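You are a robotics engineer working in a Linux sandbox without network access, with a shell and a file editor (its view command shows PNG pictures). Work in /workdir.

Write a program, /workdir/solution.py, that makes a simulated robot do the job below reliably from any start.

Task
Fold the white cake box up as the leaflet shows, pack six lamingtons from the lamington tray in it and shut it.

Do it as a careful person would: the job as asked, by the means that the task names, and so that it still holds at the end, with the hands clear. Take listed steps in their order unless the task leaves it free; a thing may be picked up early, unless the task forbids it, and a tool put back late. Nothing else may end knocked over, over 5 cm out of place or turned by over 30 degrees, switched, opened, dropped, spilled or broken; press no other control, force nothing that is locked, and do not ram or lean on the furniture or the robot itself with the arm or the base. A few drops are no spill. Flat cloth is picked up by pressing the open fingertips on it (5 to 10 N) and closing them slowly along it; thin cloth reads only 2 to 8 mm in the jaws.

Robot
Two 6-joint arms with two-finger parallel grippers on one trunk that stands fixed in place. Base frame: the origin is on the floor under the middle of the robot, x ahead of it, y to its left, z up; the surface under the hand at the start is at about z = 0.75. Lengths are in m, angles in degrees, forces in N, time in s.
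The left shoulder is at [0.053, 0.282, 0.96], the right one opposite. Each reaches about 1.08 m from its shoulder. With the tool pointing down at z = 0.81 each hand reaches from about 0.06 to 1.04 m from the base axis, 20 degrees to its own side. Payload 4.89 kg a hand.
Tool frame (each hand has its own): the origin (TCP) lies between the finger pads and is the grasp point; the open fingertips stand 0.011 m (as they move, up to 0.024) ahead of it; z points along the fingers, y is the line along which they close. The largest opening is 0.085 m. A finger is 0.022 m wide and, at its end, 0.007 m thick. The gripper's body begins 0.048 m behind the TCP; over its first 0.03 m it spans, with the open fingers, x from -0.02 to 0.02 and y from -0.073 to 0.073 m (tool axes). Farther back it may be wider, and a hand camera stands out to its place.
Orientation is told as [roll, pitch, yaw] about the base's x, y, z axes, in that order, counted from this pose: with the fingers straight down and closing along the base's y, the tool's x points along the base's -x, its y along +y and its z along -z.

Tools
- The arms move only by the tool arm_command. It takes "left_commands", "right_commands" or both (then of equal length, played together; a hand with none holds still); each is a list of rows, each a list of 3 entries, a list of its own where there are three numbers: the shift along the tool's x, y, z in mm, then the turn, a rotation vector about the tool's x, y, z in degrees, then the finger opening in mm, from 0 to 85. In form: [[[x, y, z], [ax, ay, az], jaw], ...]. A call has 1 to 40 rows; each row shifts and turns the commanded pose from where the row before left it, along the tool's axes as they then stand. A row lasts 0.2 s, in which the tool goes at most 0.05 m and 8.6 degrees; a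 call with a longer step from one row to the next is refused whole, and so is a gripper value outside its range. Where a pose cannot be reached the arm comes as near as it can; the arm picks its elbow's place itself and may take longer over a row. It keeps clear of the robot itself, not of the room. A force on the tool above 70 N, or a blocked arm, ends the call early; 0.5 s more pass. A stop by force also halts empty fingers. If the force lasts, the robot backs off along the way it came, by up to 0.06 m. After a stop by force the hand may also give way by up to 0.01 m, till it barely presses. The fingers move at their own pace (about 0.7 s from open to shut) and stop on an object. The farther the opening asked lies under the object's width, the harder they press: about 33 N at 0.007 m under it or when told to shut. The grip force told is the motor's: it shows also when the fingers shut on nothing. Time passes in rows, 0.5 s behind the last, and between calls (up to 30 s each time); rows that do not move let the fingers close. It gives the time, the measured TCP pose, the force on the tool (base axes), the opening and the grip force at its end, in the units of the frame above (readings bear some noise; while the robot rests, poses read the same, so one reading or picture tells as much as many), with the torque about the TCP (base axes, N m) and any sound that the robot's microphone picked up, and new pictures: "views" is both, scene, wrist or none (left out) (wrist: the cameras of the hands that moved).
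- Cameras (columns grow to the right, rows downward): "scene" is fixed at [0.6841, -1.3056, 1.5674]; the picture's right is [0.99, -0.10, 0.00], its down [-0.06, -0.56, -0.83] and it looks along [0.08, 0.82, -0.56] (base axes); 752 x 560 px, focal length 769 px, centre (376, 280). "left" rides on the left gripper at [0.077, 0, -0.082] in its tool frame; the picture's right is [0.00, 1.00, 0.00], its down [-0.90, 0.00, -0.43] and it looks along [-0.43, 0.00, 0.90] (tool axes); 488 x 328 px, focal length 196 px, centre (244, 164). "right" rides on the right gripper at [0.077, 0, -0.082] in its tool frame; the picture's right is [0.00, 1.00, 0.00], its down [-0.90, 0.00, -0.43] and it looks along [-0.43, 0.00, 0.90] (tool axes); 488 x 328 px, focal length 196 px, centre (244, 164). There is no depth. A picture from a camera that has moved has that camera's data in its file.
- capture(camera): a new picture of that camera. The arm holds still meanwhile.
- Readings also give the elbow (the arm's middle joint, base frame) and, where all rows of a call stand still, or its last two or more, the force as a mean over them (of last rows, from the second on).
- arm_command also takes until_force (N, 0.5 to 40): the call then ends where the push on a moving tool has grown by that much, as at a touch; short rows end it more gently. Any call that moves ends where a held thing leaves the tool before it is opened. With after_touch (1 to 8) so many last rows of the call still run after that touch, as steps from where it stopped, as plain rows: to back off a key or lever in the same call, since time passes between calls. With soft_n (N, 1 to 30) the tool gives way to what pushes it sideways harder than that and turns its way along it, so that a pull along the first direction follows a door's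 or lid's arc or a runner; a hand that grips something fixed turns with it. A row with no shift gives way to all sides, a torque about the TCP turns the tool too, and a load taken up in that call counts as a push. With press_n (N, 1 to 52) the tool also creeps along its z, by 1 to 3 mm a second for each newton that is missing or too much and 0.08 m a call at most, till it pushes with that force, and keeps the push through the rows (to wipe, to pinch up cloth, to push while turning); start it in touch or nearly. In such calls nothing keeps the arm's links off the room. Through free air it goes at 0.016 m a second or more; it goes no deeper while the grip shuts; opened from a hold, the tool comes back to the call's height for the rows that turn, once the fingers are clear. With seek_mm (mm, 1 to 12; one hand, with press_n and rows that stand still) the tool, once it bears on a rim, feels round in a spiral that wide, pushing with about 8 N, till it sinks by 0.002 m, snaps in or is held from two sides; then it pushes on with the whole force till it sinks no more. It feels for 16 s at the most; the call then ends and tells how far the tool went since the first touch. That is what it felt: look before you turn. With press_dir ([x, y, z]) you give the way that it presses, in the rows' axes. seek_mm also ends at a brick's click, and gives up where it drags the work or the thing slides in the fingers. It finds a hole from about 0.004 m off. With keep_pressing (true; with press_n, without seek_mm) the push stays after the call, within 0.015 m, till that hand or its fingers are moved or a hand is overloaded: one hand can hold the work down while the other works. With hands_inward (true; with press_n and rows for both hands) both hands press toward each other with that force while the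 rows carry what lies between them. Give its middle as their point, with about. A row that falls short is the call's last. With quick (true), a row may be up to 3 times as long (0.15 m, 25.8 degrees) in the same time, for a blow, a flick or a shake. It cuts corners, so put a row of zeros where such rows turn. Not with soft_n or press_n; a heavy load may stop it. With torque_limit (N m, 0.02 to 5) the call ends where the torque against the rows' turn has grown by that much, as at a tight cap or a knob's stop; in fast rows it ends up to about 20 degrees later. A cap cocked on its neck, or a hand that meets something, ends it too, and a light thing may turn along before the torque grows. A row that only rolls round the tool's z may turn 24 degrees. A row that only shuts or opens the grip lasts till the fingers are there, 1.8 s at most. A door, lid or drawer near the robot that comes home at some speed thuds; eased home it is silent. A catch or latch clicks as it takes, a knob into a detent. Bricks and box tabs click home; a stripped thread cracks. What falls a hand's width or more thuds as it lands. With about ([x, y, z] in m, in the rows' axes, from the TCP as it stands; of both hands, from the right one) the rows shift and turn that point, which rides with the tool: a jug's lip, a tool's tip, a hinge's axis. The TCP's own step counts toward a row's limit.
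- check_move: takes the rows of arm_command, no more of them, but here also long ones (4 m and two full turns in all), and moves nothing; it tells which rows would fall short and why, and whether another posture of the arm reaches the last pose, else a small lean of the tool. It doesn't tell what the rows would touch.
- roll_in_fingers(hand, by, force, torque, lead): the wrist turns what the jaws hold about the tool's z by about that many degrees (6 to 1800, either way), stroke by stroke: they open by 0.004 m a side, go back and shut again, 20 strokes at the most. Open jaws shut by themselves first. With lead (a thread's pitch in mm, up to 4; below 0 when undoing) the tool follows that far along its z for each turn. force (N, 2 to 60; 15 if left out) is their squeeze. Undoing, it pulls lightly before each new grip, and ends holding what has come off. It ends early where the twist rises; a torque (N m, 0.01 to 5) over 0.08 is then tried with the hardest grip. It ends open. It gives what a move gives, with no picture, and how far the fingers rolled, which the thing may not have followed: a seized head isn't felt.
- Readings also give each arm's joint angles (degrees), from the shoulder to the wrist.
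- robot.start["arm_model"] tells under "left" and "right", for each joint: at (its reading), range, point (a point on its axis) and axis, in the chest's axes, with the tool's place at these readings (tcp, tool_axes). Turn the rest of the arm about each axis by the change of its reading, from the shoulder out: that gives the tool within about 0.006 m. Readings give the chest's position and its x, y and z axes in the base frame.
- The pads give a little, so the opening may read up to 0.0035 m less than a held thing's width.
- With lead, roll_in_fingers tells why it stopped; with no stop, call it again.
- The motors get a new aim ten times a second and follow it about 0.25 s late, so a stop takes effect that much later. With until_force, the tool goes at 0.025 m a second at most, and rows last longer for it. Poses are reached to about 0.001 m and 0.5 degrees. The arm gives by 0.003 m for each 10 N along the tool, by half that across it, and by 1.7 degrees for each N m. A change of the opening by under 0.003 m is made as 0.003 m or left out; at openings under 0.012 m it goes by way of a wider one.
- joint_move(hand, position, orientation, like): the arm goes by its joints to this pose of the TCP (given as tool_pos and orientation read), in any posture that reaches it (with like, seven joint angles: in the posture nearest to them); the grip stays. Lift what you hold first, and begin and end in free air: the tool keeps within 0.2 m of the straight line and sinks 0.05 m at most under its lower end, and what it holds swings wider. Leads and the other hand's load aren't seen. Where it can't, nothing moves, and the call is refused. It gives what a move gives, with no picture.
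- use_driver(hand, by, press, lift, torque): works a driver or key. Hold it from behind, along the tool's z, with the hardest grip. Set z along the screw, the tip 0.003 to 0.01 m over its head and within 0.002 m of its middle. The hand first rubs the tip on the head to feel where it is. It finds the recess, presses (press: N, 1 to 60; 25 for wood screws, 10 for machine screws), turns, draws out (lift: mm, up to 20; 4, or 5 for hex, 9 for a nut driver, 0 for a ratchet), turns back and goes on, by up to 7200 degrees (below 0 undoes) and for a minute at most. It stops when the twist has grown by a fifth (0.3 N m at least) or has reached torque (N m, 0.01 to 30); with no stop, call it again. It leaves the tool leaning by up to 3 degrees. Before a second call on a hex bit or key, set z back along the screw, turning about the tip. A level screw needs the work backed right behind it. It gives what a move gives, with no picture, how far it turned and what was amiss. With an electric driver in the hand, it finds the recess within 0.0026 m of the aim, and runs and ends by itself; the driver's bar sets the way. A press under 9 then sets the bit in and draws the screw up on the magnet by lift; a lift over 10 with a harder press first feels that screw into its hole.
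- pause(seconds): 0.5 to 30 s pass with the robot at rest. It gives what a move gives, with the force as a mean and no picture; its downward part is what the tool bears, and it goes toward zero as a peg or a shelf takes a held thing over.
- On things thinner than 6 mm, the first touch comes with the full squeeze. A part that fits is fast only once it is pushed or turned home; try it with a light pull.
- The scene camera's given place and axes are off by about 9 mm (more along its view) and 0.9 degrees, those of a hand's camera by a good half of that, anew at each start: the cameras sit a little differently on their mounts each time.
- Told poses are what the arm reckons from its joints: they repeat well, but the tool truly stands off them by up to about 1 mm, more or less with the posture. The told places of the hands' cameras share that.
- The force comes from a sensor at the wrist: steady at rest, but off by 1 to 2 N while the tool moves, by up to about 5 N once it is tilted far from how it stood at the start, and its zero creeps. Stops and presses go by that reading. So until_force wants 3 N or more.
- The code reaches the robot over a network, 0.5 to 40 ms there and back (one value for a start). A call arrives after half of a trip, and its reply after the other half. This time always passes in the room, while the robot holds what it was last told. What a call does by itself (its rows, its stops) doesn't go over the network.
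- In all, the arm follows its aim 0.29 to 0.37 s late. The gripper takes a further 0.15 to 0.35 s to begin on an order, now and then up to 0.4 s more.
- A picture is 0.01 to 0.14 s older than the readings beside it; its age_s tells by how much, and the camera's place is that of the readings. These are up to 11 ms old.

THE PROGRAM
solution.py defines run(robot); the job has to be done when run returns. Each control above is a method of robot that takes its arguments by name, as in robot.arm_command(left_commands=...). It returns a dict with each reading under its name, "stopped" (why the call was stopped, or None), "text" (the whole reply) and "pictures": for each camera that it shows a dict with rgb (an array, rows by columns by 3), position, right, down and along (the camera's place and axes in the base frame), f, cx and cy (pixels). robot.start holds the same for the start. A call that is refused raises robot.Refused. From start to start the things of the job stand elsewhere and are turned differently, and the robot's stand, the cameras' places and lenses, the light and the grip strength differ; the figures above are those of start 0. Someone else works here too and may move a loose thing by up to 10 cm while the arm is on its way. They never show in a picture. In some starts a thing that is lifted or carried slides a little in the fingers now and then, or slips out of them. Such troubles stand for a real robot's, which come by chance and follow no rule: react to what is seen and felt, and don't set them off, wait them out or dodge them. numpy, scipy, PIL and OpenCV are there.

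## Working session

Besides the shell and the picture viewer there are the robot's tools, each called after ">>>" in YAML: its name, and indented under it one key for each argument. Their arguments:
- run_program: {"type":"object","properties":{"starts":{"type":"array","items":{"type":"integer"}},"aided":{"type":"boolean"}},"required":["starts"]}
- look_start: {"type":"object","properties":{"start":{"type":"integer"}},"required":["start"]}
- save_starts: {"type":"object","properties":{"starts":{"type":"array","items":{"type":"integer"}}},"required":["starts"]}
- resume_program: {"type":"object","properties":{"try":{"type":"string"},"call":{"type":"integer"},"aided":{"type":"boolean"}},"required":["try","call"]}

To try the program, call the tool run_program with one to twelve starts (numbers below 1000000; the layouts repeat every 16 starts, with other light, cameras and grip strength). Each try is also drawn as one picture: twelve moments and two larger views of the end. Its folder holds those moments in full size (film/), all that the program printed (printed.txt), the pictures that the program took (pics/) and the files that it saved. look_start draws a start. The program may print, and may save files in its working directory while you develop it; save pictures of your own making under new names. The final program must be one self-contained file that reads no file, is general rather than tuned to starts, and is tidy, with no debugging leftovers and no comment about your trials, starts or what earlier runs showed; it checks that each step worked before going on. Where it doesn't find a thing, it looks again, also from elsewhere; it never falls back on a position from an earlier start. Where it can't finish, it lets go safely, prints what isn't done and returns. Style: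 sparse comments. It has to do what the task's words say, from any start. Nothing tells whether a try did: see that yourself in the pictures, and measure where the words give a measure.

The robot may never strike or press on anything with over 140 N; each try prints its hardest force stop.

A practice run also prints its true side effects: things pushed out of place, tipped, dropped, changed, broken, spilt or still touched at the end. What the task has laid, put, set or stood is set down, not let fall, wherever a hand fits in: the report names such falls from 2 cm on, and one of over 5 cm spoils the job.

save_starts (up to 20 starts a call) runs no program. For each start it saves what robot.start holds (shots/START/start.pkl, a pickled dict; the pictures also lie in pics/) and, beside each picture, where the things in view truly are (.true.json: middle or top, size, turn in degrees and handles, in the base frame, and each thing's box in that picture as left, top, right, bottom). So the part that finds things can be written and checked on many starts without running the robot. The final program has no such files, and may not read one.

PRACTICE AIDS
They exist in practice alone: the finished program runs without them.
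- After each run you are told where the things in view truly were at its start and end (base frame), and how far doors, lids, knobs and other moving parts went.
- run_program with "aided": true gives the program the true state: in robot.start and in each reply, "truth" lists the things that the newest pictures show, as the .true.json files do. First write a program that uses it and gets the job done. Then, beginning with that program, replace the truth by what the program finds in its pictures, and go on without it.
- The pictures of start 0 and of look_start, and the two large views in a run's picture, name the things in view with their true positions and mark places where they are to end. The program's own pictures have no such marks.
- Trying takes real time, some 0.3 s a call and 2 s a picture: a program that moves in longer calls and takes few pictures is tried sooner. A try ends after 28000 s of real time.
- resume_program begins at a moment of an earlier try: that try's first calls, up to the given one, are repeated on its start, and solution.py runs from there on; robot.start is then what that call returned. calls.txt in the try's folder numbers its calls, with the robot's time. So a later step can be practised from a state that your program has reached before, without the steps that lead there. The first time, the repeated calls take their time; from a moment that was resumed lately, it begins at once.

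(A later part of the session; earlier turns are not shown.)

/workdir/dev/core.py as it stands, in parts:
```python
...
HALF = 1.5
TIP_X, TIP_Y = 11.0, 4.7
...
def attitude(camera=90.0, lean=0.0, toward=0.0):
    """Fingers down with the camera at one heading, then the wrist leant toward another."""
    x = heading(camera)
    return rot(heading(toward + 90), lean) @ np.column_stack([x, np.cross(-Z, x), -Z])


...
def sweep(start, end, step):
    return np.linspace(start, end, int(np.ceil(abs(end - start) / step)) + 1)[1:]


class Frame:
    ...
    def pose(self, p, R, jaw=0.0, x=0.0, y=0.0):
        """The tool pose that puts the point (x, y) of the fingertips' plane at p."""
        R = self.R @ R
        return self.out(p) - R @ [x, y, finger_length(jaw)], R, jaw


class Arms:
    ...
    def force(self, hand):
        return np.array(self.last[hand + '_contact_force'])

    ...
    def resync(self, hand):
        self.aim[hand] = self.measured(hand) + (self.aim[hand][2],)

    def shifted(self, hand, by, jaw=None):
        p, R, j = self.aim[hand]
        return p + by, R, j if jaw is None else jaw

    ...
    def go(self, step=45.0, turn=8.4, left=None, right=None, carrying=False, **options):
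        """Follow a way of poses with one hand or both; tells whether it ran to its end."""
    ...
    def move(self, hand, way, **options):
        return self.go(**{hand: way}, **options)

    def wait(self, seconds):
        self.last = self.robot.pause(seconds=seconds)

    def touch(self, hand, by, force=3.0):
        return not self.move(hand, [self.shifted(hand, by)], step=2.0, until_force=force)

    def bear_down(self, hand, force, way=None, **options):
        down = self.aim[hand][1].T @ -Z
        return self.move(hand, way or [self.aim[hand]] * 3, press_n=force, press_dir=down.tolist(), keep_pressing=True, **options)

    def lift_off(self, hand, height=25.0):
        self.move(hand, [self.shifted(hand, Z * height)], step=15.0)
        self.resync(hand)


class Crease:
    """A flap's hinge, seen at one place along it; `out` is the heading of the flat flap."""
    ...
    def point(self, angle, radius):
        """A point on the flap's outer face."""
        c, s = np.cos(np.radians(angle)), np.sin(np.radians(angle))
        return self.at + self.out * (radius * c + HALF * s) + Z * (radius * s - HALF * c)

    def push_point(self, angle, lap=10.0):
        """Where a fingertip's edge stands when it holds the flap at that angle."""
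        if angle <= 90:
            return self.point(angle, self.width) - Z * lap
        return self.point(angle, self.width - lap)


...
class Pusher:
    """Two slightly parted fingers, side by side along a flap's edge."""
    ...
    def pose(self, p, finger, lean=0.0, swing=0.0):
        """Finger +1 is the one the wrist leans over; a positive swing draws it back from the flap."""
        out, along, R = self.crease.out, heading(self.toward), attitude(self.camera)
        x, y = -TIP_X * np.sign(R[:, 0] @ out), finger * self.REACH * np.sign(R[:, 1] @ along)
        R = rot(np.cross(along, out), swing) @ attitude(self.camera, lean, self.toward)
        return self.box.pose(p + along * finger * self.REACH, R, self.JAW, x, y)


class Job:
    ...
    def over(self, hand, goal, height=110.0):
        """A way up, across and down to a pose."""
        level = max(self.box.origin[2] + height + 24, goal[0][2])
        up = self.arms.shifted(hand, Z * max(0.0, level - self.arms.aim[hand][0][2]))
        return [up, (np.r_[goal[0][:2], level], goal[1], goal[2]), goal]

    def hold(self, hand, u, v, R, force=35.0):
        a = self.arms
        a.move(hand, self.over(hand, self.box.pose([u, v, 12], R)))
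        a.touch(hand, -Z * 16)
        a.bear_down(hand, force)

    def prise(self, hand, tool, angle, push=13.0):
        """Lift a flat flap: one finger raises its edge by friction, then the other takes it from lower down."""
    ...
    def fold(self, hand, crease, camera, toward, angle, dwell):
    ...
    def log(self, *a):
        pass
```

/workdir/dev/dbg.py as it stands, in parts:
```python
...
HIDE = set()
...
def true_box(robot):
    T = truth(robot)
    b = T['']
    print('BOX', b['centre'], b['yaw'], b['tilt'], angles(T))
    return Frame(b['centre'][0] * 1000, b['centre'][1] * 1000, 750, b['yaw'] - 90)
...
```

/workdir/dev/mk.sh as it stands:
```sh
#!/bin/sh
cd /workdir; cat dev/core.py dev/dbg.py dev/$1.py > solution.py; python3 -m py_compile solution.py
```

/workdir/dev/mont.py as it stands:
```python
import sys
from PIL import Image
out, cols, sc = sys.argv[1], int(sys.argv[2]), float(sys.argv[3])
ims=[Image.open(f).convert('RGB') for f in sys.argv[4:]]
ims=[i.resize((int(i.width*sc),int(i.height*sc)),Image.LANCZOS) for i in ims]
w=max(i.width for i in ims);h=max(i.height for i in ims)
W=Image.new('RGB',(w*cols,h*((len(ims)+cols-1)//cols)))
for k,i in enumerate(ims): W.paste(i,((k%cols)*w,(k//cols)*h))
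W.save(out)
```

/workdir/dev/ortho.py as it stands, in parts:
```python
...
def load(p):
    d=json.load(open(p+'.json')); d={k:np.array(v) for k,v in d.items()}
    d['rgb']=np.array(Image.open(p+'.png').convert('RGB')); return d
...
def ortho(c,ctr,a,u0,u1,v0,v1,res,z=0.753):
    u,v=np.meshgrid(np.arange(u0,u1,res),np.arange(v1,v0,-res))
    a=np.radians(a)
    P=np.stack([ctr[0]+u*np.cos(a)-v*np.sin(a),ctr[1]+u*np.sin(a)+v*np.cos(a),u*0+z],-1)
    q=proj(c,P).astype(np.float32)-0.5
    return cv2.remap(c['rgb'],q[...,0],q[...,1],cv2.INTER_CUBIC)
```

>>> resume_program:
  try: "032_start11"
  call: 452
  aided: true

```text
start 11: the program ran to its end; ended at 487 s after 74 calls; force stops 0; side effects: cake box lid is still touched; picture: runs/033_start11/film.png
truly, at the start (base frame, m): white cake box middle [0.712, -0.152, 0.751], turned -173.0 degrees; lamington middle [0.648, 0.213, 0.769], turned -121.0 degrees; white cake box inside top [0.712, -0.154, 0.753], turned -173.0 degrees; lamington middle [0.681, 0.281, 0.769], turned -113.0 degrees; lamington middle [0.818, 0.215, 0.769], turned -110.0 degrees; lamington middle [0.749, 0.248, 0.769], turned -118.0 degrees; lamington middle [0.785, 0.147, 0.769], turned -119.0 degrees; lamington middle [0.716, 0.18, 0.769], turned -112.0 degrees; white cake box right side middle [0.588, -0.167, 0.751], turned to 0.0 degrees (shut 90.0, open 0.0); white cake box right back ear middle [0.6, -0.266, 0.751], turned to 0.0 degrees (shut 90.0, open 0.0); white cake box right front ear middle [0.577, -0.067, 0.751], turned to -0.0 degrees (shut 90.0, open 0.0); white cake box back wall middle [0.723, -0.253, 0.751], turned to -0.0 degrees (shut 90.0, open 0.0); white cake box front wall middle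 [0.7, -0.051, 0.751], turned to -0.0 degrees (shut 90.0, open 0.0); white cake box right lid wing middle [0.623, -0.365, 0.751], turned to 0.0 degrees (shut 90.0, open 0.0); white cake box wall top middle [0.697, -0.021, 0.751], turned to -0.0 degrees (shut 90.0, open 0.0); white cake box inner wall middle [0.693, 0.01, 0.751], turned to -0.0 degrees (shut 90.0, open 0.0)
truly, at the end (base frame, m): white cake box middle [0.718, -0.073, 0.751], turned -179.0 degrees; lamington middle [0.664, -0.1, 0.768], turned -89.0 degrees; lamington middle [0.775, -0.05, 0.768], turned -89.0 degrees; lamington middle [0.662, -0.051, 0.768], turned -89.0 degrees; white cake box lid flap middle [0.717, -0.02, 0.841], turned to 99.8 degrees (shut 90.0, open 0.0); white cake box lid middle [0.718, -0.089, 0.835], turned to 70.3 degrees (shut 90.0, open 0.0); white cake box wall top middle [0.717, -0.002, 0.806], turned to 94.2 degrees (shut 90.0, open 0.0); white cake box front wall middle [0.717, 0.001, 0.779], turned to 89.5 degrees (shut 90.0, open 0.0); white cake box right lid wing middle [0.629, -0.078, 0.817], turned to 97.1 degrees (shut 90.0, open 0.0); white cake box left lid wing middle [0.808, -0.076, 0.817], turned to 96.8 degrees (shut 90.0, open 0.0); white cake box right side middle [0.621, -0.074, 0.779], turned to 89.7 degrees (shut 90.0, open 0.0); white cake box left side middle [0.815, -0.072, 0.779], turned to 89.7 degrees (shut 90.0, open 0.0); white cake box back wall middle [0.719, -0.149, 0.779], turned to 85.2 degrees (shut 90.0, open 0.0); lamington tray middle [0.733, 0.214, 0.756], turned -116.0 degrees; leaflet middle [1.128, -0.044, 0.883], turned -74.0 degrees
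truly, parts that move: white cake box right side turns from 90 (shut) to 0 (open) degrees: 0 at the start, 0 to 89.8 on the way, 89.7 at the end; white cake box right back ear turns from 90 (shut) to 0 (open) degrees: 0 at the start, 0 to 90 on the way, 90 at the end; white cake box right front ear turns from 90 (shut) to 0 (open) degrees: -0 at the start, -0 to -0 on the way, -0 at the end; white cake box back wall turns from 90 (shut) to 0 (open) degrees: -0 at the start, -0 to 90.5 on the way, 85.2 at the end; white cake box front wall turns from 90 (shut) to 0 (open) degrees: -0 at the start, -0 to 89.7 on the way, 89.5 at the end; white cake box right lid wing turns from 90 (shut) to 0 (open) degrees: 0 at the start, 0 to 97.2 on the way, 97.1 at the end; white cake box wall top turns from 90 (shut) to 0 (open) degrees: -0 at the start, -0 to 94.2 on the way, 94.2 at the end; white cake box inner wall turns from 90 (shut) to 0 (open) degrees: -0 at the start, -0 to 85.1 on the way, 85.1 at the end
BOX [0.718, -0.073, 0.751] -179.0 0 iw=85.1 lf=100.1 rbe=86.3 rlw=97.2 rs=89.8 wt=94.2
457s held l [77.1 -0.1 55.7] F[ 1.6  4.3 14.6] iw=85.1 lf=100.1 rbe=86.3 rlw=97.2 rs=89.8 wt=94.2
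463s chain r [-93.4   0.8 181.8] F[ 0.2 -0.1  0. ] j20.0 bw=83.4 llw=96.9 l=6.5 lf=100.1 rlw=97.2 rs=89.8 wt=94.2
464s lid 105 l [77.1 -0.2 55.7] F[ 1.   3.9 14.4] r [-56.6   0.8 176.4] F[-0.7  0.8  1.6] j20.0 bw=90.4 l=13.4 lf=100.1 rs=89.8 wt=94.2
466s lid 125 l [77.  -0.2 55.7] F[ 1.2  4.1 14.7] r [-17.2   0.6 158.8] F[-0.1  0.5  1.5] j20.0 bw=90.5 llw=96.9 l=33.7 lf=100.1 rlw=97.2 rs=89.8 wt=94.2
467s lid 145 l [77.1 -0.2 55.7] F[ 1.5  3.9 14.7] r [ 13.7   0.8 129. ] F[-0.2  0.5  1.5] j20.0 bw=90.4 llw=96.9 l=53.8 lf=100.1 rlw=97.1 rs=89.8 wt=94.2
471s lid 150 r [ 18.9  -0.  120. ] F[0.5 0.5 1.5] j20.0 bw=90.4 llw=96.9 l=58.8 lf=100.1 rbe=90.0 rlw=97.1 rs=89.8 wt=94.2
473s lid 156 r [ 24.9   0.5 108.2] F[0.3 0.9 1.5] j20.0 bw=90.4 llw=96.9 l=64.9 lf=100.1 rbe=90.0 rlw=97.1 rs=89.8 wt=94.2
474s lid 160 r [ 28.9   0.1 100.1] F[0.4 0.3 1.8] j20.0 bw=90.4 llw=96.9 l=69.2 lf=100.1 rlw=97.1 rs=89.8 wt=94.2
475s lid 164 r [31.7  0.8 92.1] F[-0.  -0.4  1.7] j20.0 bw=90.4 llw=96.8 l=73.2 lf=100.1 rlw=97.1 rs=89.8 wt=94.2
476s lid 170 r [34.2  0.7 79.9] F[0.4 1.1 1.5] j20.0 bw=90.4 llw=96.8 l=79.1 lf=100.0 rlw=97.1 rs=89.8 wt=94.2
477s lid 175 r [36.   0.6 69.2] F[0.1 0.2 1.7] j20.0 bw=90.4 llw=96.8 l=84.2 lf=99.9 rlw=97.1 rs=89.8 wt=94.2
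478s lid 180 r [36.9  0.6 58. ] F[1.1 0.4 1.7] j20.0 bw=90.4 iw=85.1 llw=96.8 l=89.4 lf=99.8 rlw=97.1 rs=89.8 wt=94.2
479s pressed r [36.9  0.8 55.6] F[ 1.1 -0.2  1.9] j20.0 bw=90.4 iw=85.1 llw=96.8 l=90.9 lf=99.8 rlw=97.1 rs=89.8 wt=94.2
482s free r [ 36.6   0.9 114.6] F[ 0.7 -0.   0.4] j20.0 bw=85.2 iw=85.1 llw=96.8 l=70.3 lf=99.8 rlw=97.1 rs=89.7 wt=94.2
BOX [0.718, -0.073, 0.751] -179.0 0 bw=85.2 llw=96.8 l=70.3 lf=99.8 rlw=97.1 rs=89.7 wt=94.2
```

```bash
cd /workdir && tail -16 runs/033_start11/calls.txt | tr '\n' ';'
cat > dev/x8.py <<'E'
def run(robot):
    HIDE.update(['lfe','rfe','fw','lbe','ls'])
    a = Arms(robot)
    j = Job(a, true_box(robot))
    for k in range(8):
        a.move('right', [a.shifted('right', -Z * 2)])
        j.log('pressed', 'right', True)
        if a.force('right')[2] > 12: break
    a.wait(10)
    j.log('held', 'right', True)
    for k in range(4):
        a.move('right', [a.shifted('right', Z * 8)], step=8.0)
        j.log('free', 'right', True)
E
dev/mk.sh x8; ls start0 start0/pics
```

```text
511 478.4 s arm_command;512 478.4 s capture;513 478.4 s capture;514 478.4 s capture;515 479.3 s arm_command;516 479.3 s capture;517 479.3 s capture;518 479.3 s capture;519 481.6 s arm_command;520 481.6 s capture;521 481.6 s capture;522 481.7 s capture;523 487.2 s pause;524 487.2 s capture;525 487.2 s capture;526 487.2 s capture;start0:
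pics

start0/pics:
000_left.json
000_left.png
000_right.json
000_right.png
000_scene.json
000_scene.png
```

>>> resume_program:
  try: "033_start11"
  call: 518
  aided: true

```text
start 11: the program ran to its end; ended at 498 s after 43 calls; force stops 0; side effects: cake box lid is still touched; picture: runs/034_start11/film.png
truly, at the start (base frame, m): white cake box middle [0.712, -0.152, 0.751], turned -173.0 degrees; lamington middle [0.648, 0.213, 0.769], turned -121.0 degrees; white cake box inside top [0.712, -0.154, 0.753], turned -173.0 degrees; lamington middle [0.681, 0.281, 0.769], turned -113.0 degrees; lamington middle [0.818, 0.215, 0.769], turned -110.0 degrees; lamington middle [0.749, 0.248, 0.769], turned -118.0 degrees; lamington middle [0.785, 0.147, 0.769], turned -119.0 degrees; lamington middle [0.716, 0.18, 0.769], turned -112.0 degrees; white cake box right side middle [0.588, -0.167, 0.751], turned to 0.0 degrees (shut 90.0, open 0.0); white cake box right back ear middle [0.6, -0.266, 0.751], turned to 0.0 degrees (shut 90.0, open 0.0); white cake box right front ear middle [0.577, -0.067, 0.751], turned to -0.0 degrees (shut 90.0, open 0.0); white cake box back wall middle [0.723, -0.253, 0.751], turned to -0.0 degrees (shut 90.0, open 0.0); white cake box front wall middle [0.7, -0.051, 0.751], turned to -0.0 degrees (shut 90.0, open 0.0); white cake box right lid wing middle [0.623, -0.365, 0.751], turned to 0.0 degrees (shut 90.0, open 0.0); white cake box wall top middle [0.697, -0.021, 0.751], turned to -0.0 degrees (shut 90.0, open 0.0); white cake box inner wall middle [0.693, 0.01, 0.751], turned to -0.0 degrees (shut 90.0, open 0.0)
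truly, at the end (base frame, m): white cake box middle [0.718, -0.073, 0.751], turned -179.0 degrees; white cake box lid flap middle [0.717, -0.014, 0.805], turned to 99.8 degrees (shut 90.0, open 0.0); white cake box lid middle [0.718, -0.081, 0.817], turned to 84.0 degrees (shut 90.0, open 0.0); white cake box wall top middle [0.717, -0.002, 0.806], turned to 94.2 degrees (shut 90.0, open 0.0); white cake box front wall middle [0.717, 0.001, 0.779], turned to 89.5 degrees (shut 90.0, open 0.0); white cake box right lid wing middle [0.629, -0.076, 0.797], turned to 97.1 degrees (shut 90.0, open 0.0); white cake box left lid wing middle [0.808, -0.074, 0.797], turned to 96.8 degrees (shut 90.0, open 0.0); white cake box right side middle [0.622, -0.074, 0.779], turned to 89.7 degrees (shut 90.0, open 0.0); white cake box left side middle [0.815, -0.072, 0.779], turned to 89.7 degrees (shut 90.0, open 0.0); white cake box back wall middle [0.719, -0.148, 0.779], turned to 87.1 degrees (shut 90.0, open 0.0); lamington tray middle [0.733, 0.214, 0.756], turned -116.0 degrees; leaflet middle [1.128, -0.044, 0.883], turned -74.0 degrees
truly, parts that move: white cake box right side turns from 90 (shut) to 0 (open) degrees: 0 at the start, 0 to 89.8 on the way, 89.7 at the end; white cake box right back ear turns from 90 (shut) to 0 (open) degrees: 0 at the start, 0 to 86.3 on the way, 86.3 at the end; white cake box right front ear turns from 90 (shut) to 0 (open) degrees: -0 at the start, -0 to -0 on the way, -0 at the end; white cake box back wall turns from 90 (shut) to 0 (open) degrees: -0 at the start, -0 to 90.5 on the way, 87.1 at the end; white cake box front wall turns from 90 (shut) to 0 (open) degrees: -0 at the start, -0 to 89.7 on the way, 89.5 at the end;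 white cake box right lid wing turns from 90 (shut) to 0 (open) degrees: 0 at the start, 0 to 97.2 on the way, 97.1 at the end; white cake box wall top turns from 90 (shut) to 0 (open) degrees: -0 at the start, -0 to 94.2 on the way, 94.2 at the end; white cake box inner wall turns from 90 (shut) to 0 (open) degrees: -0 at the start, -0 to 85.1 on the way, 85.1 at the end
BOX [0.718, -0.073, 0.751] -179.0 0 bw=90.4 iw=85.1 llw=96.8 l=90.9 rlw=97.1 rs=89.8 wt=94.2
480s pressed r [37.   0.7 53.4] F[ 1.  -0.7  1.8] j20.0 bw=90.4 iw=85.1 llw=96.8 l=92.2 rlw=97.1 rs=89.7 wt=94.2
481s pressed r [36.7  0.5 52.2] F[ 0.6 -0.2  3.3] j20.0 bw=90.4 iw=85.1 llw=96.8 l=92.7 rlw=97.1 rs=89.7 wt=94.2
482s pressed r [36.6  0.4 52.1] F[0.2 1.  7.4] j20.0 bw=90.4 iw=85.1 llw=96.8 l=92.7 rlw=97.1 rs=89.7 wt=94.2
483s pressed r [36.7  0.3 51.9] F[ 0.1  1.9 10.9] j20.0 bw=90.4 iw=85.1 llw=96.8 l=92.7 lf=99.9 rlw=97.1 rs=89.7 wt=94.2
484s pressed r [36.7  0.2 51.7] F[-0.4  2.5 14.9] j20.4 bw=90.5 iw=85.1 llw=96.8 l=92.7 lf=100.0 rlw=97.1 rs=89.7 wt=94.2
494s held r [36.9  0.  51.5] F[-0.2  2.3 14.8] j20.4 bw=90.5 iw=85.1 llw=96.8 l=92.8 lf=101.8 rlw=97.1 rs=89.7 wt=94.2
495s free r [37.1  0.5 52.7] F[ 0.7 -0.3  1.6] j20.0 bw=90.4 iw=85.1 llw=96.8 l=92.6 lf=100.0 rlw=97.1 rs=89.7 wt=94.2
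496s free r [36.9  0.3 61.1] F[0.5 0.7 0.2] j20.0 bw=90.1 iw=85.1 llw=96.8 l=88.4 lf=99.8 rlw=97.1 rs=89.7 wt=94.2
497s free r [36.6  0.7 69.1] F[0.4 0.2 0.5] j20.0 bw=88.6 llw=96.8 l=86.1 lf=99.8 rlw=97.1 rs=89.7 wt=94.2
498s free r [36.9  0.5 77.1] F[0.4 0.1 0.6] j20.0 bw=87.1 llw=96.8 l=84.0 lf=99.8 rlw=97.1 rs=89.7 wt=94.2
```

```bash
cd /workdir
ls /tmp/*.png | head -30; ls runs/002_start4/pics | head -30; ls runs/002_start4
```

```text
/tmp/m.png
/tmp/s.png
000_left.json
000_left.png
000_right.json
000_right.png
000_scene.json
000_scene.png
001_right.json
001_right.png
001_scene.json
001_scene.png
002_right.json
002_right.png
003_right.json
003_right.png
004_right.json
004_right.png
004_scene.json
004_scene.png
005_right.json
005_right.png
005_scene.json
005_scene.png
006_right.json
006_right.png
calls.txt
film
film.png
pics
printed.txt
solution.py
```

```bash
cd /workdir && python3 dev/mont.py /tmp/m.png 3 1 runs/002_start4/pics/00[1-6]_right.png
```

```text
(no output)
```

View /tmp/m.png

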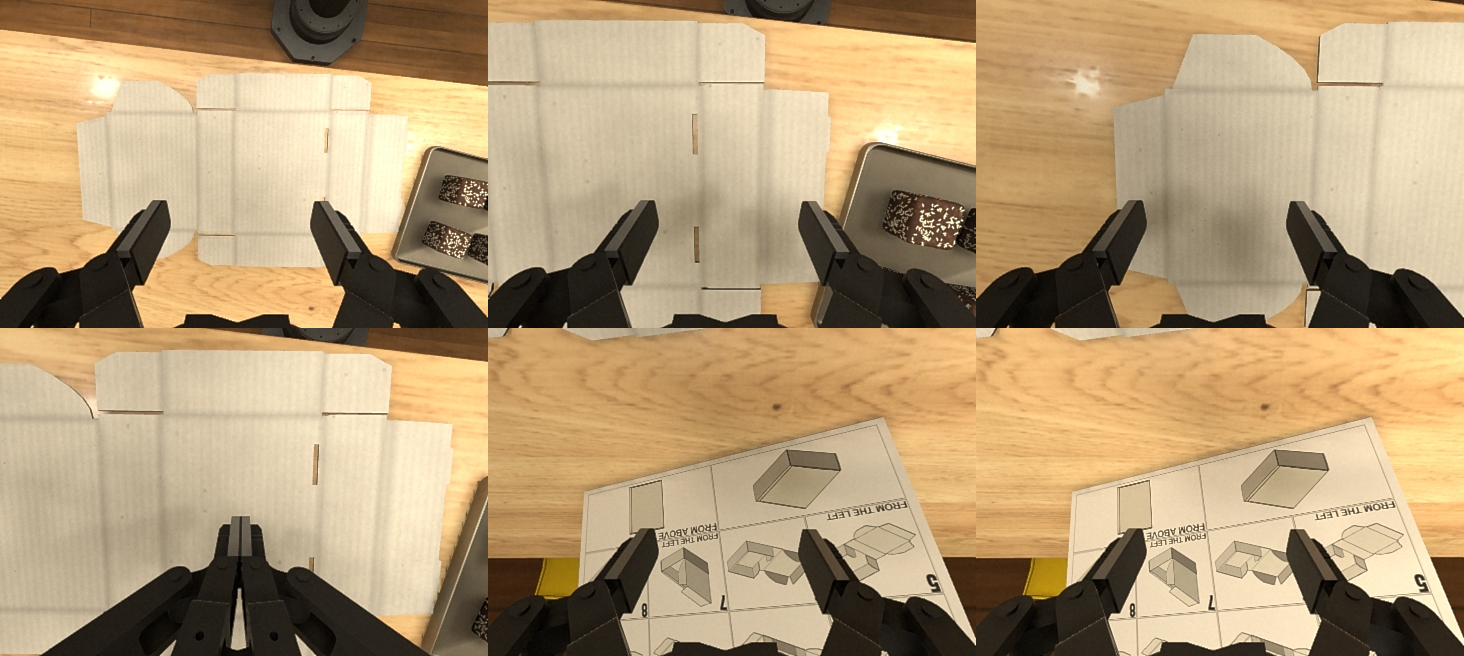

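```bash
cd /workdir && cat dev/ortho.py; head -20 runs/002_start4/printed.txt; cat runs/002_start4/pics/003_right.json; cat shots/4/pics/*right.true.json | head -c 2500
```

```text
import json,numpy as np,cv2,sys
from PIL import Image
def load(p):
    d=json.load(open(p+'.json')); d={k:np.array(v) for k,v in d.items()}
    d['rgb']=np.array(Image.open(p+'.png').convert('RGB')); return d
def proj(c,P):
    D=P-c['position']; z=D@c['along']
    return np.stack([c['cx']+c['f']*(D@c['right'])/z, c['cy']+c['f']*(D@c['down'])/z],-1)
def ortho(c,ctr,a,u0,u1,v0,v1,res,z=0.753):
    u,v=np.meshgrid(np.arange(u0,u1,res),np.arange(v1,v0,-res))
    a=np.radians(a)
    P=np.stack([ctr[0]+u*np.cos(a)-v*np.sin(a),ctr[1]+u*np.sin(a)+v*np.cos(a),u*0+z],-1)
    q=proj(c,P).astype(np.float32)-0.5
    return cv2.remap(c['rgb'],q[...,0],q[...,1],cv2.INTER_CUBIC)
/workdir/runs/002_start4 ['Refused', 'start']
['white cake box', 'lamington', 'white cake box inside', 'white cake box back wall', 'white cake box right back ear', 'white cake box right side', 'white cake box lid', 'white cake box right lid wing', 'white cake box left back ear', 'white cake box front wall', 'white cake box right front ear']
1.6130127906799316 time_s: 1.5
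left_tool_pos: [0.5097, 0.2331, 1.0715]
left_orientation: [0.0, 0.0, 0.0]
left_contact_force: [0.5, -0.5, -0.1]
left_torque: [0.06, 0.05, 0.0]
left_opening: 0.0852
left_gripper_force: 0.0
left_joint angles: [6.6, -2.3, 0.0, 102.8, 100.4, 90.0, 6.7]
left_elbow: [0.042, 0.4152, 1.3849]
right_tool_pos: [0.725, -0.2874, 0.9513]
right_orientation: [-0.2, 20.1, 6.1]
right_contact_force: [0.8, 0.1, -0.3]
right_torque: [-0.01, 0.12, -0.02]
right_opening: 0.0852
right_gripper_force: 0.0
right_joint angles: [0.6, 39.4, 0.0, 61.6, 81.1, 92.1, -5.1]
right_elbow: [0.3299, -0.41, 1.2879]
right joints allow a turn about the tool's z of: [180.0, -170.0]
{"position": [0.6983, -0.453, 0.9313], "right": [-0.1047, 0.9945, 0.0039], "down": [0.9901, 0.1039, 0.0943], "along": [0.0934, 0.0138, -0.9955], "f": 195.6, "cx": 244.0, "cy": 164.0, "age_s": 0.04}{"time_s": 0.0, "things": [{"name": "white cake box", "centre": [0.719, -0.228, 0.751], "size": [0.193, 0.148, 0.003], "yaw": -174.0, "tilt": 0, "foot_top_z": [0.75, 0.753], "box": [240, 81, 316, 176]}, {"name": "lamington", "centre": [0.721, 0.114, 0.769], "size": [0.04, 0.04, 0.03], "yaw": -10.0, "tilt": 0, "foot_top_z": [0.754, 0.784], "box": [426, 126, 464, 150]}, {"name": "white cake box inside", "top": [0.719, -0.23, 0.753], "size": [0.166, 0.111], "yaw": -174.0}, {"name": "lamington", "centre": [0.797, 0.104, 0.769], "size": [0.04, 0.04, 0.03], "yaw": -4.0, "tilt": 0, "foot_top_z": [0.754, 0.784], "box": [409, 160, 442, 181]}, {"name": "lamington", "centre": [0.787, 0.029, 0.769], "size": [0.04, 0.04, 0.03], "yaw": -13.0, "tilt": 0, "foot_top_z": [0.754, 0.784], "box": [377, 154, 410, 178]}, {"name": "lamington", "centre": [0.807, 0.18, 0.769], "size": [0.04, 0.04, 0.03], "yaw": -11.0, "tilt": 0, "foot_top_z": [0.754, 0.784], "box": [439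, 163, 475, 186]}, {"name": "lamington", "centre": [0.731, 0.19, 0.769], "size": [0.04, 0.04, 0.03], "yaw": -2.0, "tilt": 0, "foot_top_z": [0.754, 0.784], "box": [458, 132, 488, 154]}, {"name": "lamington", "centre": [0.711, 0.039, 0.769], "size": [0.04, 0.04, 0.03], "yaw": -5.0, "tilt": 0, "foot_top_z": [0.754, 0.784], "box": [393, 122, 428, 145]}, {"name": "white cake box back wall", "centre": [0.729, -0.329, 0.751], "moves": "turns", "axis": [-0.99, -0.1, 0.0], "pivot": [0.726, -0.302, 0.751], "now": -0.0, "shut_open": [90.0, 0.0], "box": [211, 89, 248, 178]}, {"name": "white cake box right back ear", "centre": [0.605, -0.34, 0.751], "handles": [[0.612, -0.362, 0.751]], "moves": "turns", "axis": [-0.99, -0.1, 0.0], "pivot": [0.602, -0.311, 0.751], "now": 0.0, "shut_open": [90.0, 0.0], "box": [207, 58, 241, 90]}, {"name": "white cake box right side", "centre": [0.595, -0.241, 0.751], "moves": "turns", "axis": [-0.1, 0.99, 0.0], "pivot": [0.623, -0.238, 0.751], "now": 0.0, "shut_open": [90.0, 0.0], "box": [238, 49, 317, 89]}, {"name": "white cake box lid", "centre": [0.739, -0.425, 0.751], "moves": "turns", "axis": [-0.99, -0.1, 0.0], "pivot": [0.732, -0.357, 0.751], "now": 0.0, "shut_open": [90.0, 0.0], "box": [144, 94, 225, 181]}, {"name": "white cake box right lid wing", "centre": [0.627, -0.44, 0.751], "handles": [[0.61, -0.455, 0.751]], "moves": "turns", "axis": [-0.1, 0.99, 0.0], "pivot": [0.647, -0.435, 0.751], "now": 0.0, "shut_open": [90.0, 0.0], "box": [147, 71, 209, 101]}, {"name": "white cake box left ba
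```

```bash
cd /workdir && python3 - <<'E'
import sys; sys.path.insert(0,'dev')
from ortho import *
c=load('runs/002_start4/pics/003_right')
im=ortho(c,(0.719,-0.228),96,-0.33,-0.10,0.05,0.165,0.0002).copy()
for u in range(-330,-99,10):
    x=int((u+330)*5); cv2.line(im,(x,0),(x,im.shape[0]),(255,0,0) if u%50==0 else (120,120,255),1)
    if u%50==0: cv2.putText(im,str(u),(x+2,12),0,.45,(0,0,0),1)
for v in range(50,166,10):
    y=int((165-v)*5); cv2.line(im,(0,y),(im.shape[1],y),(255,0,0) if v%50==0 else (120,120,255),1); cv2.putText(im,str(v),(2,y-2),0,.45,(0,0,0),1)
Image.fromarray(im).save('/tmp/m.png')
E
```

```text
(no output)
```

View /tmp/m.png

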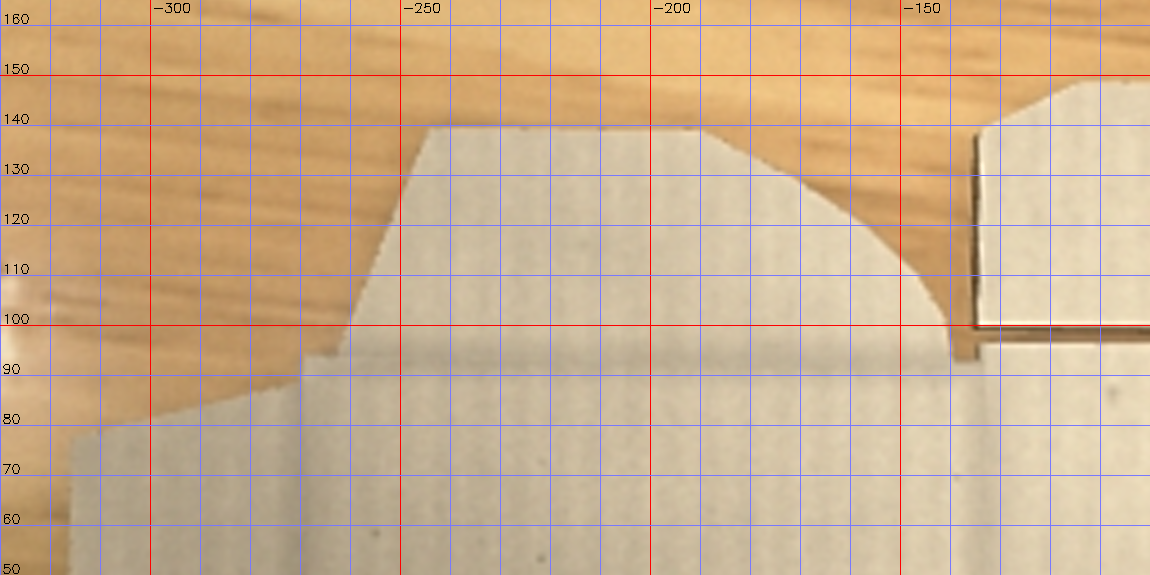

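```bash
cd /workdir
grep -n "" runs/029_start11/calls.txt | sed -n 343,352p | tr '\n' ';'
cat > dev/x7.py <<'E'
def shut(j):
    a = j.arms
    a.move('left', j.over('left', j.box.pose([77, 0, 66], attitude(0, 20, 0)), 80))
    a.touch('left', -Z * 14)
    a.bear_down('left', 15)
    chain, lid = Crease(-74, 0, 180, 194.5), Crease(-74, 0, 180, 139.5)
    lid.at = chain.at + 55 * Z
    tool = Pusher(j.box, chain, 180, 270)
    P = lambda p: tool.pose(p, 0)
    a.move('right', j.over('right', P(chain.push_point(28, 14) - X * 14), 170))
    a.move('right', [P(chain.push_point(t, 14)) for t in sweep(28, 88, 6)])
    j.log('chain', 'right', True)
    def L(t):
        lean = np.interp(t, [90, 130], [0, 25])
        return j.box.pose(lid.point(t, np.interp(t, [90, 140], [124, 100])), attitude(180, lean, 180), 20, -TIP_X if t < 180 - lean else TIP_X)
    a.move('right', [L(t) for t in sweep(90, 138, 6)])
    j.log('lid', None, True)
    a.move('left', [a.shifted('left', j.box.R @ [45, 0, 25])])
    a.resync('left')
    def G(t, fold, r=30):
        flap = Crease(0, 0, 180, 46)
        flap.at = lid.point(t, 138) - (lid.point(t, 0) - lid.at)
        return j.box.pose(flap.point(t + fold, r), attitude(0, 30, 0), 0, -TIP_X)
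    a.move('left', [(G(156, 40)[0] + j.box.R @ [45, 0, 10],) + G(156, 40)[1:]])
    a.move('right', [L(t) for t in sweep(138, 154, 4)])
    j.log('lid', None, True)
    a.move('left', [G(154, f) for f in sweep(35, 108, 10)])
    j.log('flap', None, True)
    for t, f in ((158, 106), (161, 104), (164, 101)):
        a.go(left=[G(t, f)], right=[L(t)], step=4.0)
        j.log(f'lid {t}', None, True)
    a.move('left', [a.shifted('left', j.box.R @ [25, 0, 8])], step=10.0)
    a.move('left', [a.shifted('left', j.box.R @ [60, 0, 40])])
    j.log('away', 'right', True)
    for t in (170, 175, 180, 183):
        a.move('right', [L(t)], step=4.0)
        j.log(f'lid {t}', 'right', True)
    a.move('right', [a.shifted('right', Z * 90)], step=8.0)
    j.log('free', 'right', True)
    a.wait(10)
    true_box(a.robot)

def run(robot):
    HIDE.update(['lfe','rfe','fw','lbe','ls','iw','wt','llw','rs'])
    a = Arms(robot)
    j = Job(a, true_box(robot))
    j.fold('right', Crease(-267, 0, 180, 46), 180, 270, 112, 1)
    a.lift_off('left', 45)
    j.hold('left', -15, 0, attitude(90, 28, 10), 25)
    tool = Pusher(j.box, Crease(-74, 0, 180, 194.5), 180, 270)
    a.move('right', j.over('right', tool.pose(tool.crease.point(0, 194.5 + 36) + Z * 5, -1, 0, 6)) + [tool.pose(tool.crease.point(0, 194.5 + 6) + Z * 5, -1, 0, 6)])
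    over, j.over = j.over, lambda h, g, *k: [g]
    lean = j.prise('right', tool, 90, 9)
    j.over = over
    j.log('held', 'right', True)
    back = [tool.crease.push_point(t) for t in sweep(90, 30, 8)]
    a.move('right', [tool.pose(p, 1, lean, -4) for p in back + [back[-1] + tool.crease.out * 20 + Z * 25]])
    j.log('rest', 'right', True)
    a.lift_off('left', 100)
    j.box = true_box(robot)
    shut(j)
E
dev/mk.sh x7
```

```text
343:343 280.8 s capture;344:344 280.9 s capture;345:345 282.9 s arm_command;346:346 282.9 s capture;347:347 283.0 s capture;348:348 283.0 s capture;349:349 286.6 s arm_command;350:350 288.1 s arm_command;351:351 289.4 s arm_command;352:352 296.6 s arm_command;
```

```bash
cd /workdir && python3 - <<'E'
s=open('dev/x7.py').read()
s=s.replace("""        return j.box.pose(lid.point(t, np.interp(t, [90, 140], [124, 100])), attitude(180, lean, 180), 20, -TIP_X if t < 180 - lean else TIP_X)""",
"""        return against(lid, t, np.interp(t, [90, 140], [124, 95]), attitude(180, lean, 180), 20)""")
s=s.replace("""        return j.box.pose(flap.point(t + fold, r), attitude(0, 30, 0), 0, -TIP_X)""","""        return against(flap, t + fold, r, attitude(0, 30, 0), 0)""")
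s=s.replace("""    def L(t):""","""    def against(c, t, r, R, jaw):
        n = (c.point(t, 0) - c.at) / HALF
        return j.box.pose(c.point(t, r) + n * TIP_X * abs(n @ R[:, 0]), R, jaw)
    def L(t):""")
s=s.replace("def G(t, fold, r=30)","def G(t, fold, r=24)")
open('dev/x7.py','w').write(s)
E
dev/mk.sh x7
```

```text
(no output)
```

>>> resume_program:
  try: "029_start11"
  call: 348
  aided: true

```text
start 11: the program ran to its end; ended at 378 s after 101 calls; force stops 0; side effects: none; picture: runs/035_start11/film.png
truly, at the start (base frame, m): white cake box middle [0.712, -0.152, 0.751], turned -173.0 degrees; lamington middle [0.648, 0.213, 0.769], turned -121.0 degrees; white cake box inside top [0.712, -0.154, 0.753], turned -173.0 degrees; lamington middle [0.681, 0.281, 0.769], turned -113.0 degrees; lamington middle [0.818, 0.215, 0.769], turned -110.0 degrees; lamington middle [0.749, 0.248, 0.769], turned -118.0 degrees; lamington middle [0.785, 0.147, 0.769], turned -119.0 degrees; lamington middle [0.716, 0.18, 0.769], turned -112.0 degrees; white cake box right side middle [0.588, -0.167, 0.751], turned to 0.0 degrees (shut 90.0, open 0.0); white cake box right back ear middle [0.6, -0.266, 0.751], turned to 0.0 degrees (shut 90.0, open 0.0); white cake box right front ear middle [0.577, -0.067, 0.751], turned to -0.0 degrees (shut 90.0, open 0.0); white cake box back wall middle [0.723, -0.253, 0.751], turned to -0.0 degrees (shut 90.0, open 0.0); white cake box front wall middle [0.7, -0.051, 0.751], turned to -0.0 degrees (shut 90.0, open 0.0); white cake box right lid wing middle [0.623, -0.365, 0.751], turned to 0.0 degrees (shut 90.0, open 0.0); white cake box wall top middle [0.697, -0.021, 0.751], turned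 to -0.0 degrees (shut 90.0, open 0.0); white cake box inner wall middle [0.693, 0.01, 0.751], turned to -0.0 degrees (shut 90.0, open 0.0)
truly, at the end (base frame, m): white cake box middle [0.72, -0.071, 0.751], turned -179.0 degrees; lamington middle [0.648, 0.213, 0.769], turned -121.0 degrees; white cake box inside top [0.72, -0.072, 0.753], turned -179.0 degrees; lamington middle [0.681, 0.281, 0.769], turned -113.0 degrees; lamington middle [0.818, 0.215, 0.769], turned -110.0 degrees; lamington middle [0.749, 0.248, 0.769], turned -118.0 degrees; lamington middle [0.785, 0.147, 0.769], turned -119.0 degrees; lamington middle [0.716, 0.18, 0.769], turned -112.0 degrees; white cake box wall top middle [0.718, 0.0, 0.806], turned to 94.0 degrees (shut 90.0, open 0.0); white cake box front wall middle [0.718, 0.004, 0.779], turned to 89.5 degrees (shut 90.0, open 0.0); white cake box inner wall middle [0.718, -0.003, 0.779], turned to 85.2 degrees (shut 90.0, open 0.0); white cake box left side middle [0.816, -0.069, 0.779], turned to 89.8 degrees (shut 90.0, open 0.0); white cake box right side middle [0.623, -0.073, 0.779], turned to 89.8 degrees (shut 90.0, open 0.0); white cake box right back ear middle [0.654, -0.145, 0.779], turned to 85.9 degrees (shut 90.0, open 0.0); white cake box left back ear middle [0.789, -0.143, 0.779], turned to 84.7 degrees (shut 90.0, open 0.0); lamington tray middle [0.733, 0.214, 0.756], turned -116.0 degrees
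truly, parts that move: white cake box right side turns from 90 (shut) to 0 (open) degrees: 0 at the start, 0 to 89.8 on the way, 89.8 at the end; white cake box right back ear turns from 90 (shut) to 0 (open) degrees: 0 at the start, 0 to 86 on the way, 85.9 at the end; white cake box right front ear turns from 90 (shut) to 0 (open) degrees: -0 at the start, -0 to 89.6 on the way, 89.6 at the end; white cake box back wall turns from 90 (shut) to 0 (open) degrees: -0 at the start, -0 to 26.4 on the way, 10.3 at the end; white cake box front wall turns from 90 (shut) to 0 (open) degrees: -0 at the start, -0 to 90 on the way, 89.5 at the end; white cake box right lid wing turns from 90 (shut) to 0 (open) degrees: 0 at the start, 0 to 165.9 on the way, 97.2 at the end; white cake box wall top turns from 90 (shut) to 0 (open) degrees: -0 at the start, -0 to 94.1 on the way, 94 at the end; white cake box inner wall turns from 90 (shut) to 0 (open) degrees: -0 at the start, -0 to 96.5 on the way, 85.2 at the end
BOX [0.718, -0.075, 0.752] -180.0 0 rbe=85.9 rlw=97.2
290s load r [-326.     1.2    0.7] F[-11.8  -1.    1.1] j19.6
295s folded r [-267.7   -0.2   39.1] F[-3.2 -0.7  3.5] j20.0
296s held r [-267.6   -0.2   39.1] F[-2.6 -0.4  2.9] j20.0 lf=109.7 rbe=85.9 rlw=97.2
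298s rest r [-317.3    0.    35.9] F[-0.4 -0.3 -0.3] j20.0 lf=58.2 rbe=85.9 rlw=97.2
MISS left [ -1.3   0.1 -19.7] [-0.3 -0.6  0.6]
MISS right [ 0.3 -1.1  8. ] [-3.4 -4.  17.8]
310s load r [-279.2    0.9    9.9] F[-4.   3.4 17.8] j20.8
MISS right [ 0.2 -3.1  7.9] [-2.2 -9.4 19.7]
310s load r [-278.8    1.     9.7] F[-9.4  2.2 19.7] j20.4
MISS right [ 0.2 -3.7  7.9] [ -1.6 -10.5  19.4]
311s load r [-278.6    1.     9.7] F[-10.5   1.6  19.4] j20.4
327s folded r [-83.1  -1.3 189.5] F[-0.7  0.2  0.6] j20.0
327s held r [-83.1  -1.3 189.5] F[-0.7  0.2  0.6] j20.0 bw=8.2 l=15.8 lf=58.4 rbe=85.9 rlw=97.2
330s rest r [-270.6   -0.3  117.3] F[-0.2  0.   0.6] j20.0 bw=7.5 l=15.1 lf=47.3 rbe=85.9 rlw=97.2
MISS left [ -0.4   2.4 -15.5] [ 0.  -0.3  0.4]
BOX [0.719, -0.07, 0.751] -179.0 0 bw=7.6 l=15.2 lf=47.3 rbe=85.9
344s chain r [-92.3   0.4 181.6] F[ 0.9 -0.   0.4] j20.0 l=15.5 rbe=85.9 rlw=97.2
347s lid l [76.7 -0.3 55.5] F[ 1.4  3.8 15.1] r [ -5.   -0.9 123.8] F[-0.8 -1.7 -0.6] j20.0 bw=7.6 l=15.5 rbe=85.9
350s lid l [121.1  -1.1 120.3] F[0.  0.5 0.6] r [11.1 -1.6 98.9] F[-0.9 -1.1 -0.7] j20.0 bw=10.3 l=18.4 rbe=85.9
353s flap l [63.  -0.3 94. ] F[-0.2  0.3  1. ] r [11.3 -1.5 98.7] F[-0.8 -1.  -0.8] j20.0 bw=10.3 l=18.4 rbe=85.9
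354s lid 158 l [67.  -0.6 85.4] F[-0.4  0.3  1.5] r [14.  -1.5 92.9] F[-0.4 -0.8 -0.4] j20.0 bw=10.3 l=18.4 rbe=85.9
355s lid 161 l [68.9 -0.7 78.5] F[-0.5  0.3  1.4] r [15.8 -1.5 88.9] F[-0.9 -1.1 -0.4] j20.0 bw=10.3 l=18.4 rbe=85.9
356s lid 164 l [71.2 -0.8 71.6] F[ 0.1 -0.   1.2] r [16.9 -1.7 85.2] F[-0.8 -1.  -0.8] j20.0 bw=10.3 l=18.4 rbe=85.9
359s away r [17.2 -1.7 85.1] F[-0.8 -1.6 -0.7] j20.0 bw=10.3 rbe=85.9
360s lid 170 r [19.6 -1.1 76.5] F[-0.8 -1.3  0. ] j20.0 bw=10.3 rbe=85.9
362s lid 175 r [21.7 -1.6 69.9] F[-1.1 -1.  -0.8] j20.0 rbe=85.9
363s lid 180 r [21.7 -0.6 61.5] F[-0.7 -0.7 -0.9] j20.0 rbe=85.9
364s lid 183 r [23.1 -1.5 58.2] F[-0.8 -1.2 -0.2] j20.0 
367s free r [ 22.5  -1.1 147.9] F[-0.6 -1.3 -0.8] j20.0 rbe=85.9
BOX [0.72, -0.071, 0.751] -179.0 0 rbe=85.9
```

```bash
cd /workdir && sed -n 349,372p runs/035_start11/calls.txt | tr '\n' ';'; python3 - <<'E'
s=open('dev/x7.py').read()
i=s.index("    j.fold('right', Crease(-267"); k=s.index("    j.log('rest', 'right', True)")
s=s[:i]+"""    j.fold('right', Crease(-267, 0, 180, 46), 180, 270, 112, 1)
    a.lift_off('left', 45)
    j.hold('left', -15, 0, attitude(90, 28, 10), 25)
    chain = Crease(-74, 0, 180, 194.5)
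    E = lambda t, r: j.box.pose(chain.point(t, r), attitude(0, np.interp(t, [5, 70], [45, 15]), 180), 20, TIP_X)
    a.move('right', j.over('right', E(5.5, 240), 70) + [E(5.5, 201.5)])
    j.log('under', 'right', True)
    for t0, t1 in ((5.5, 20), (20, 55), (55, 96)):
        a.move('right', [E(t, 201.5) for t in sweep(t0, t1, 5)])
        j.log('up', 'right', True)
    a.move('right', [E(t, 201.5) for t in sweep(96, 32, 8)] + [E(32, 240)])
"""+s[k:]
s=s.replace("P = lambda p: tool.pose(p, 0)","P = lambda p: j.box.pose(p, attitude(180, 12, 180), 20, -TIP_X)")
s=s.replace("[90, 130], [0, 25]","[90, 130], [12, 25]")
open('dev/x7.py','w').write(s)
E
dev/mk.sh x7
```

```text
349 283.0 s capture;350 283.1 s capture;351 283.1 s capture;352 286.7 s arm_command;353 288.3 s arm_command;354 289.5 s arm_command;355 294.8 s arm_command;356 296.3 s pause;357 296.3 s capture;358 296.3 s capture;359 296.4 s capture;360 298.0 s arm_command;361 298.0 s capture;362 298.1 s capture;363 298.1 s capture;364 299.3 s arm_command;365 301.8 s arm_command;366 302.9 s arm_command;367 304.1 s arm_command;368 306.4 s arm_command;369 307.2 s arm_command;370 308.4 s arm_command;371 309.6 s arm_command;372 310.5 s arm_command;
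```

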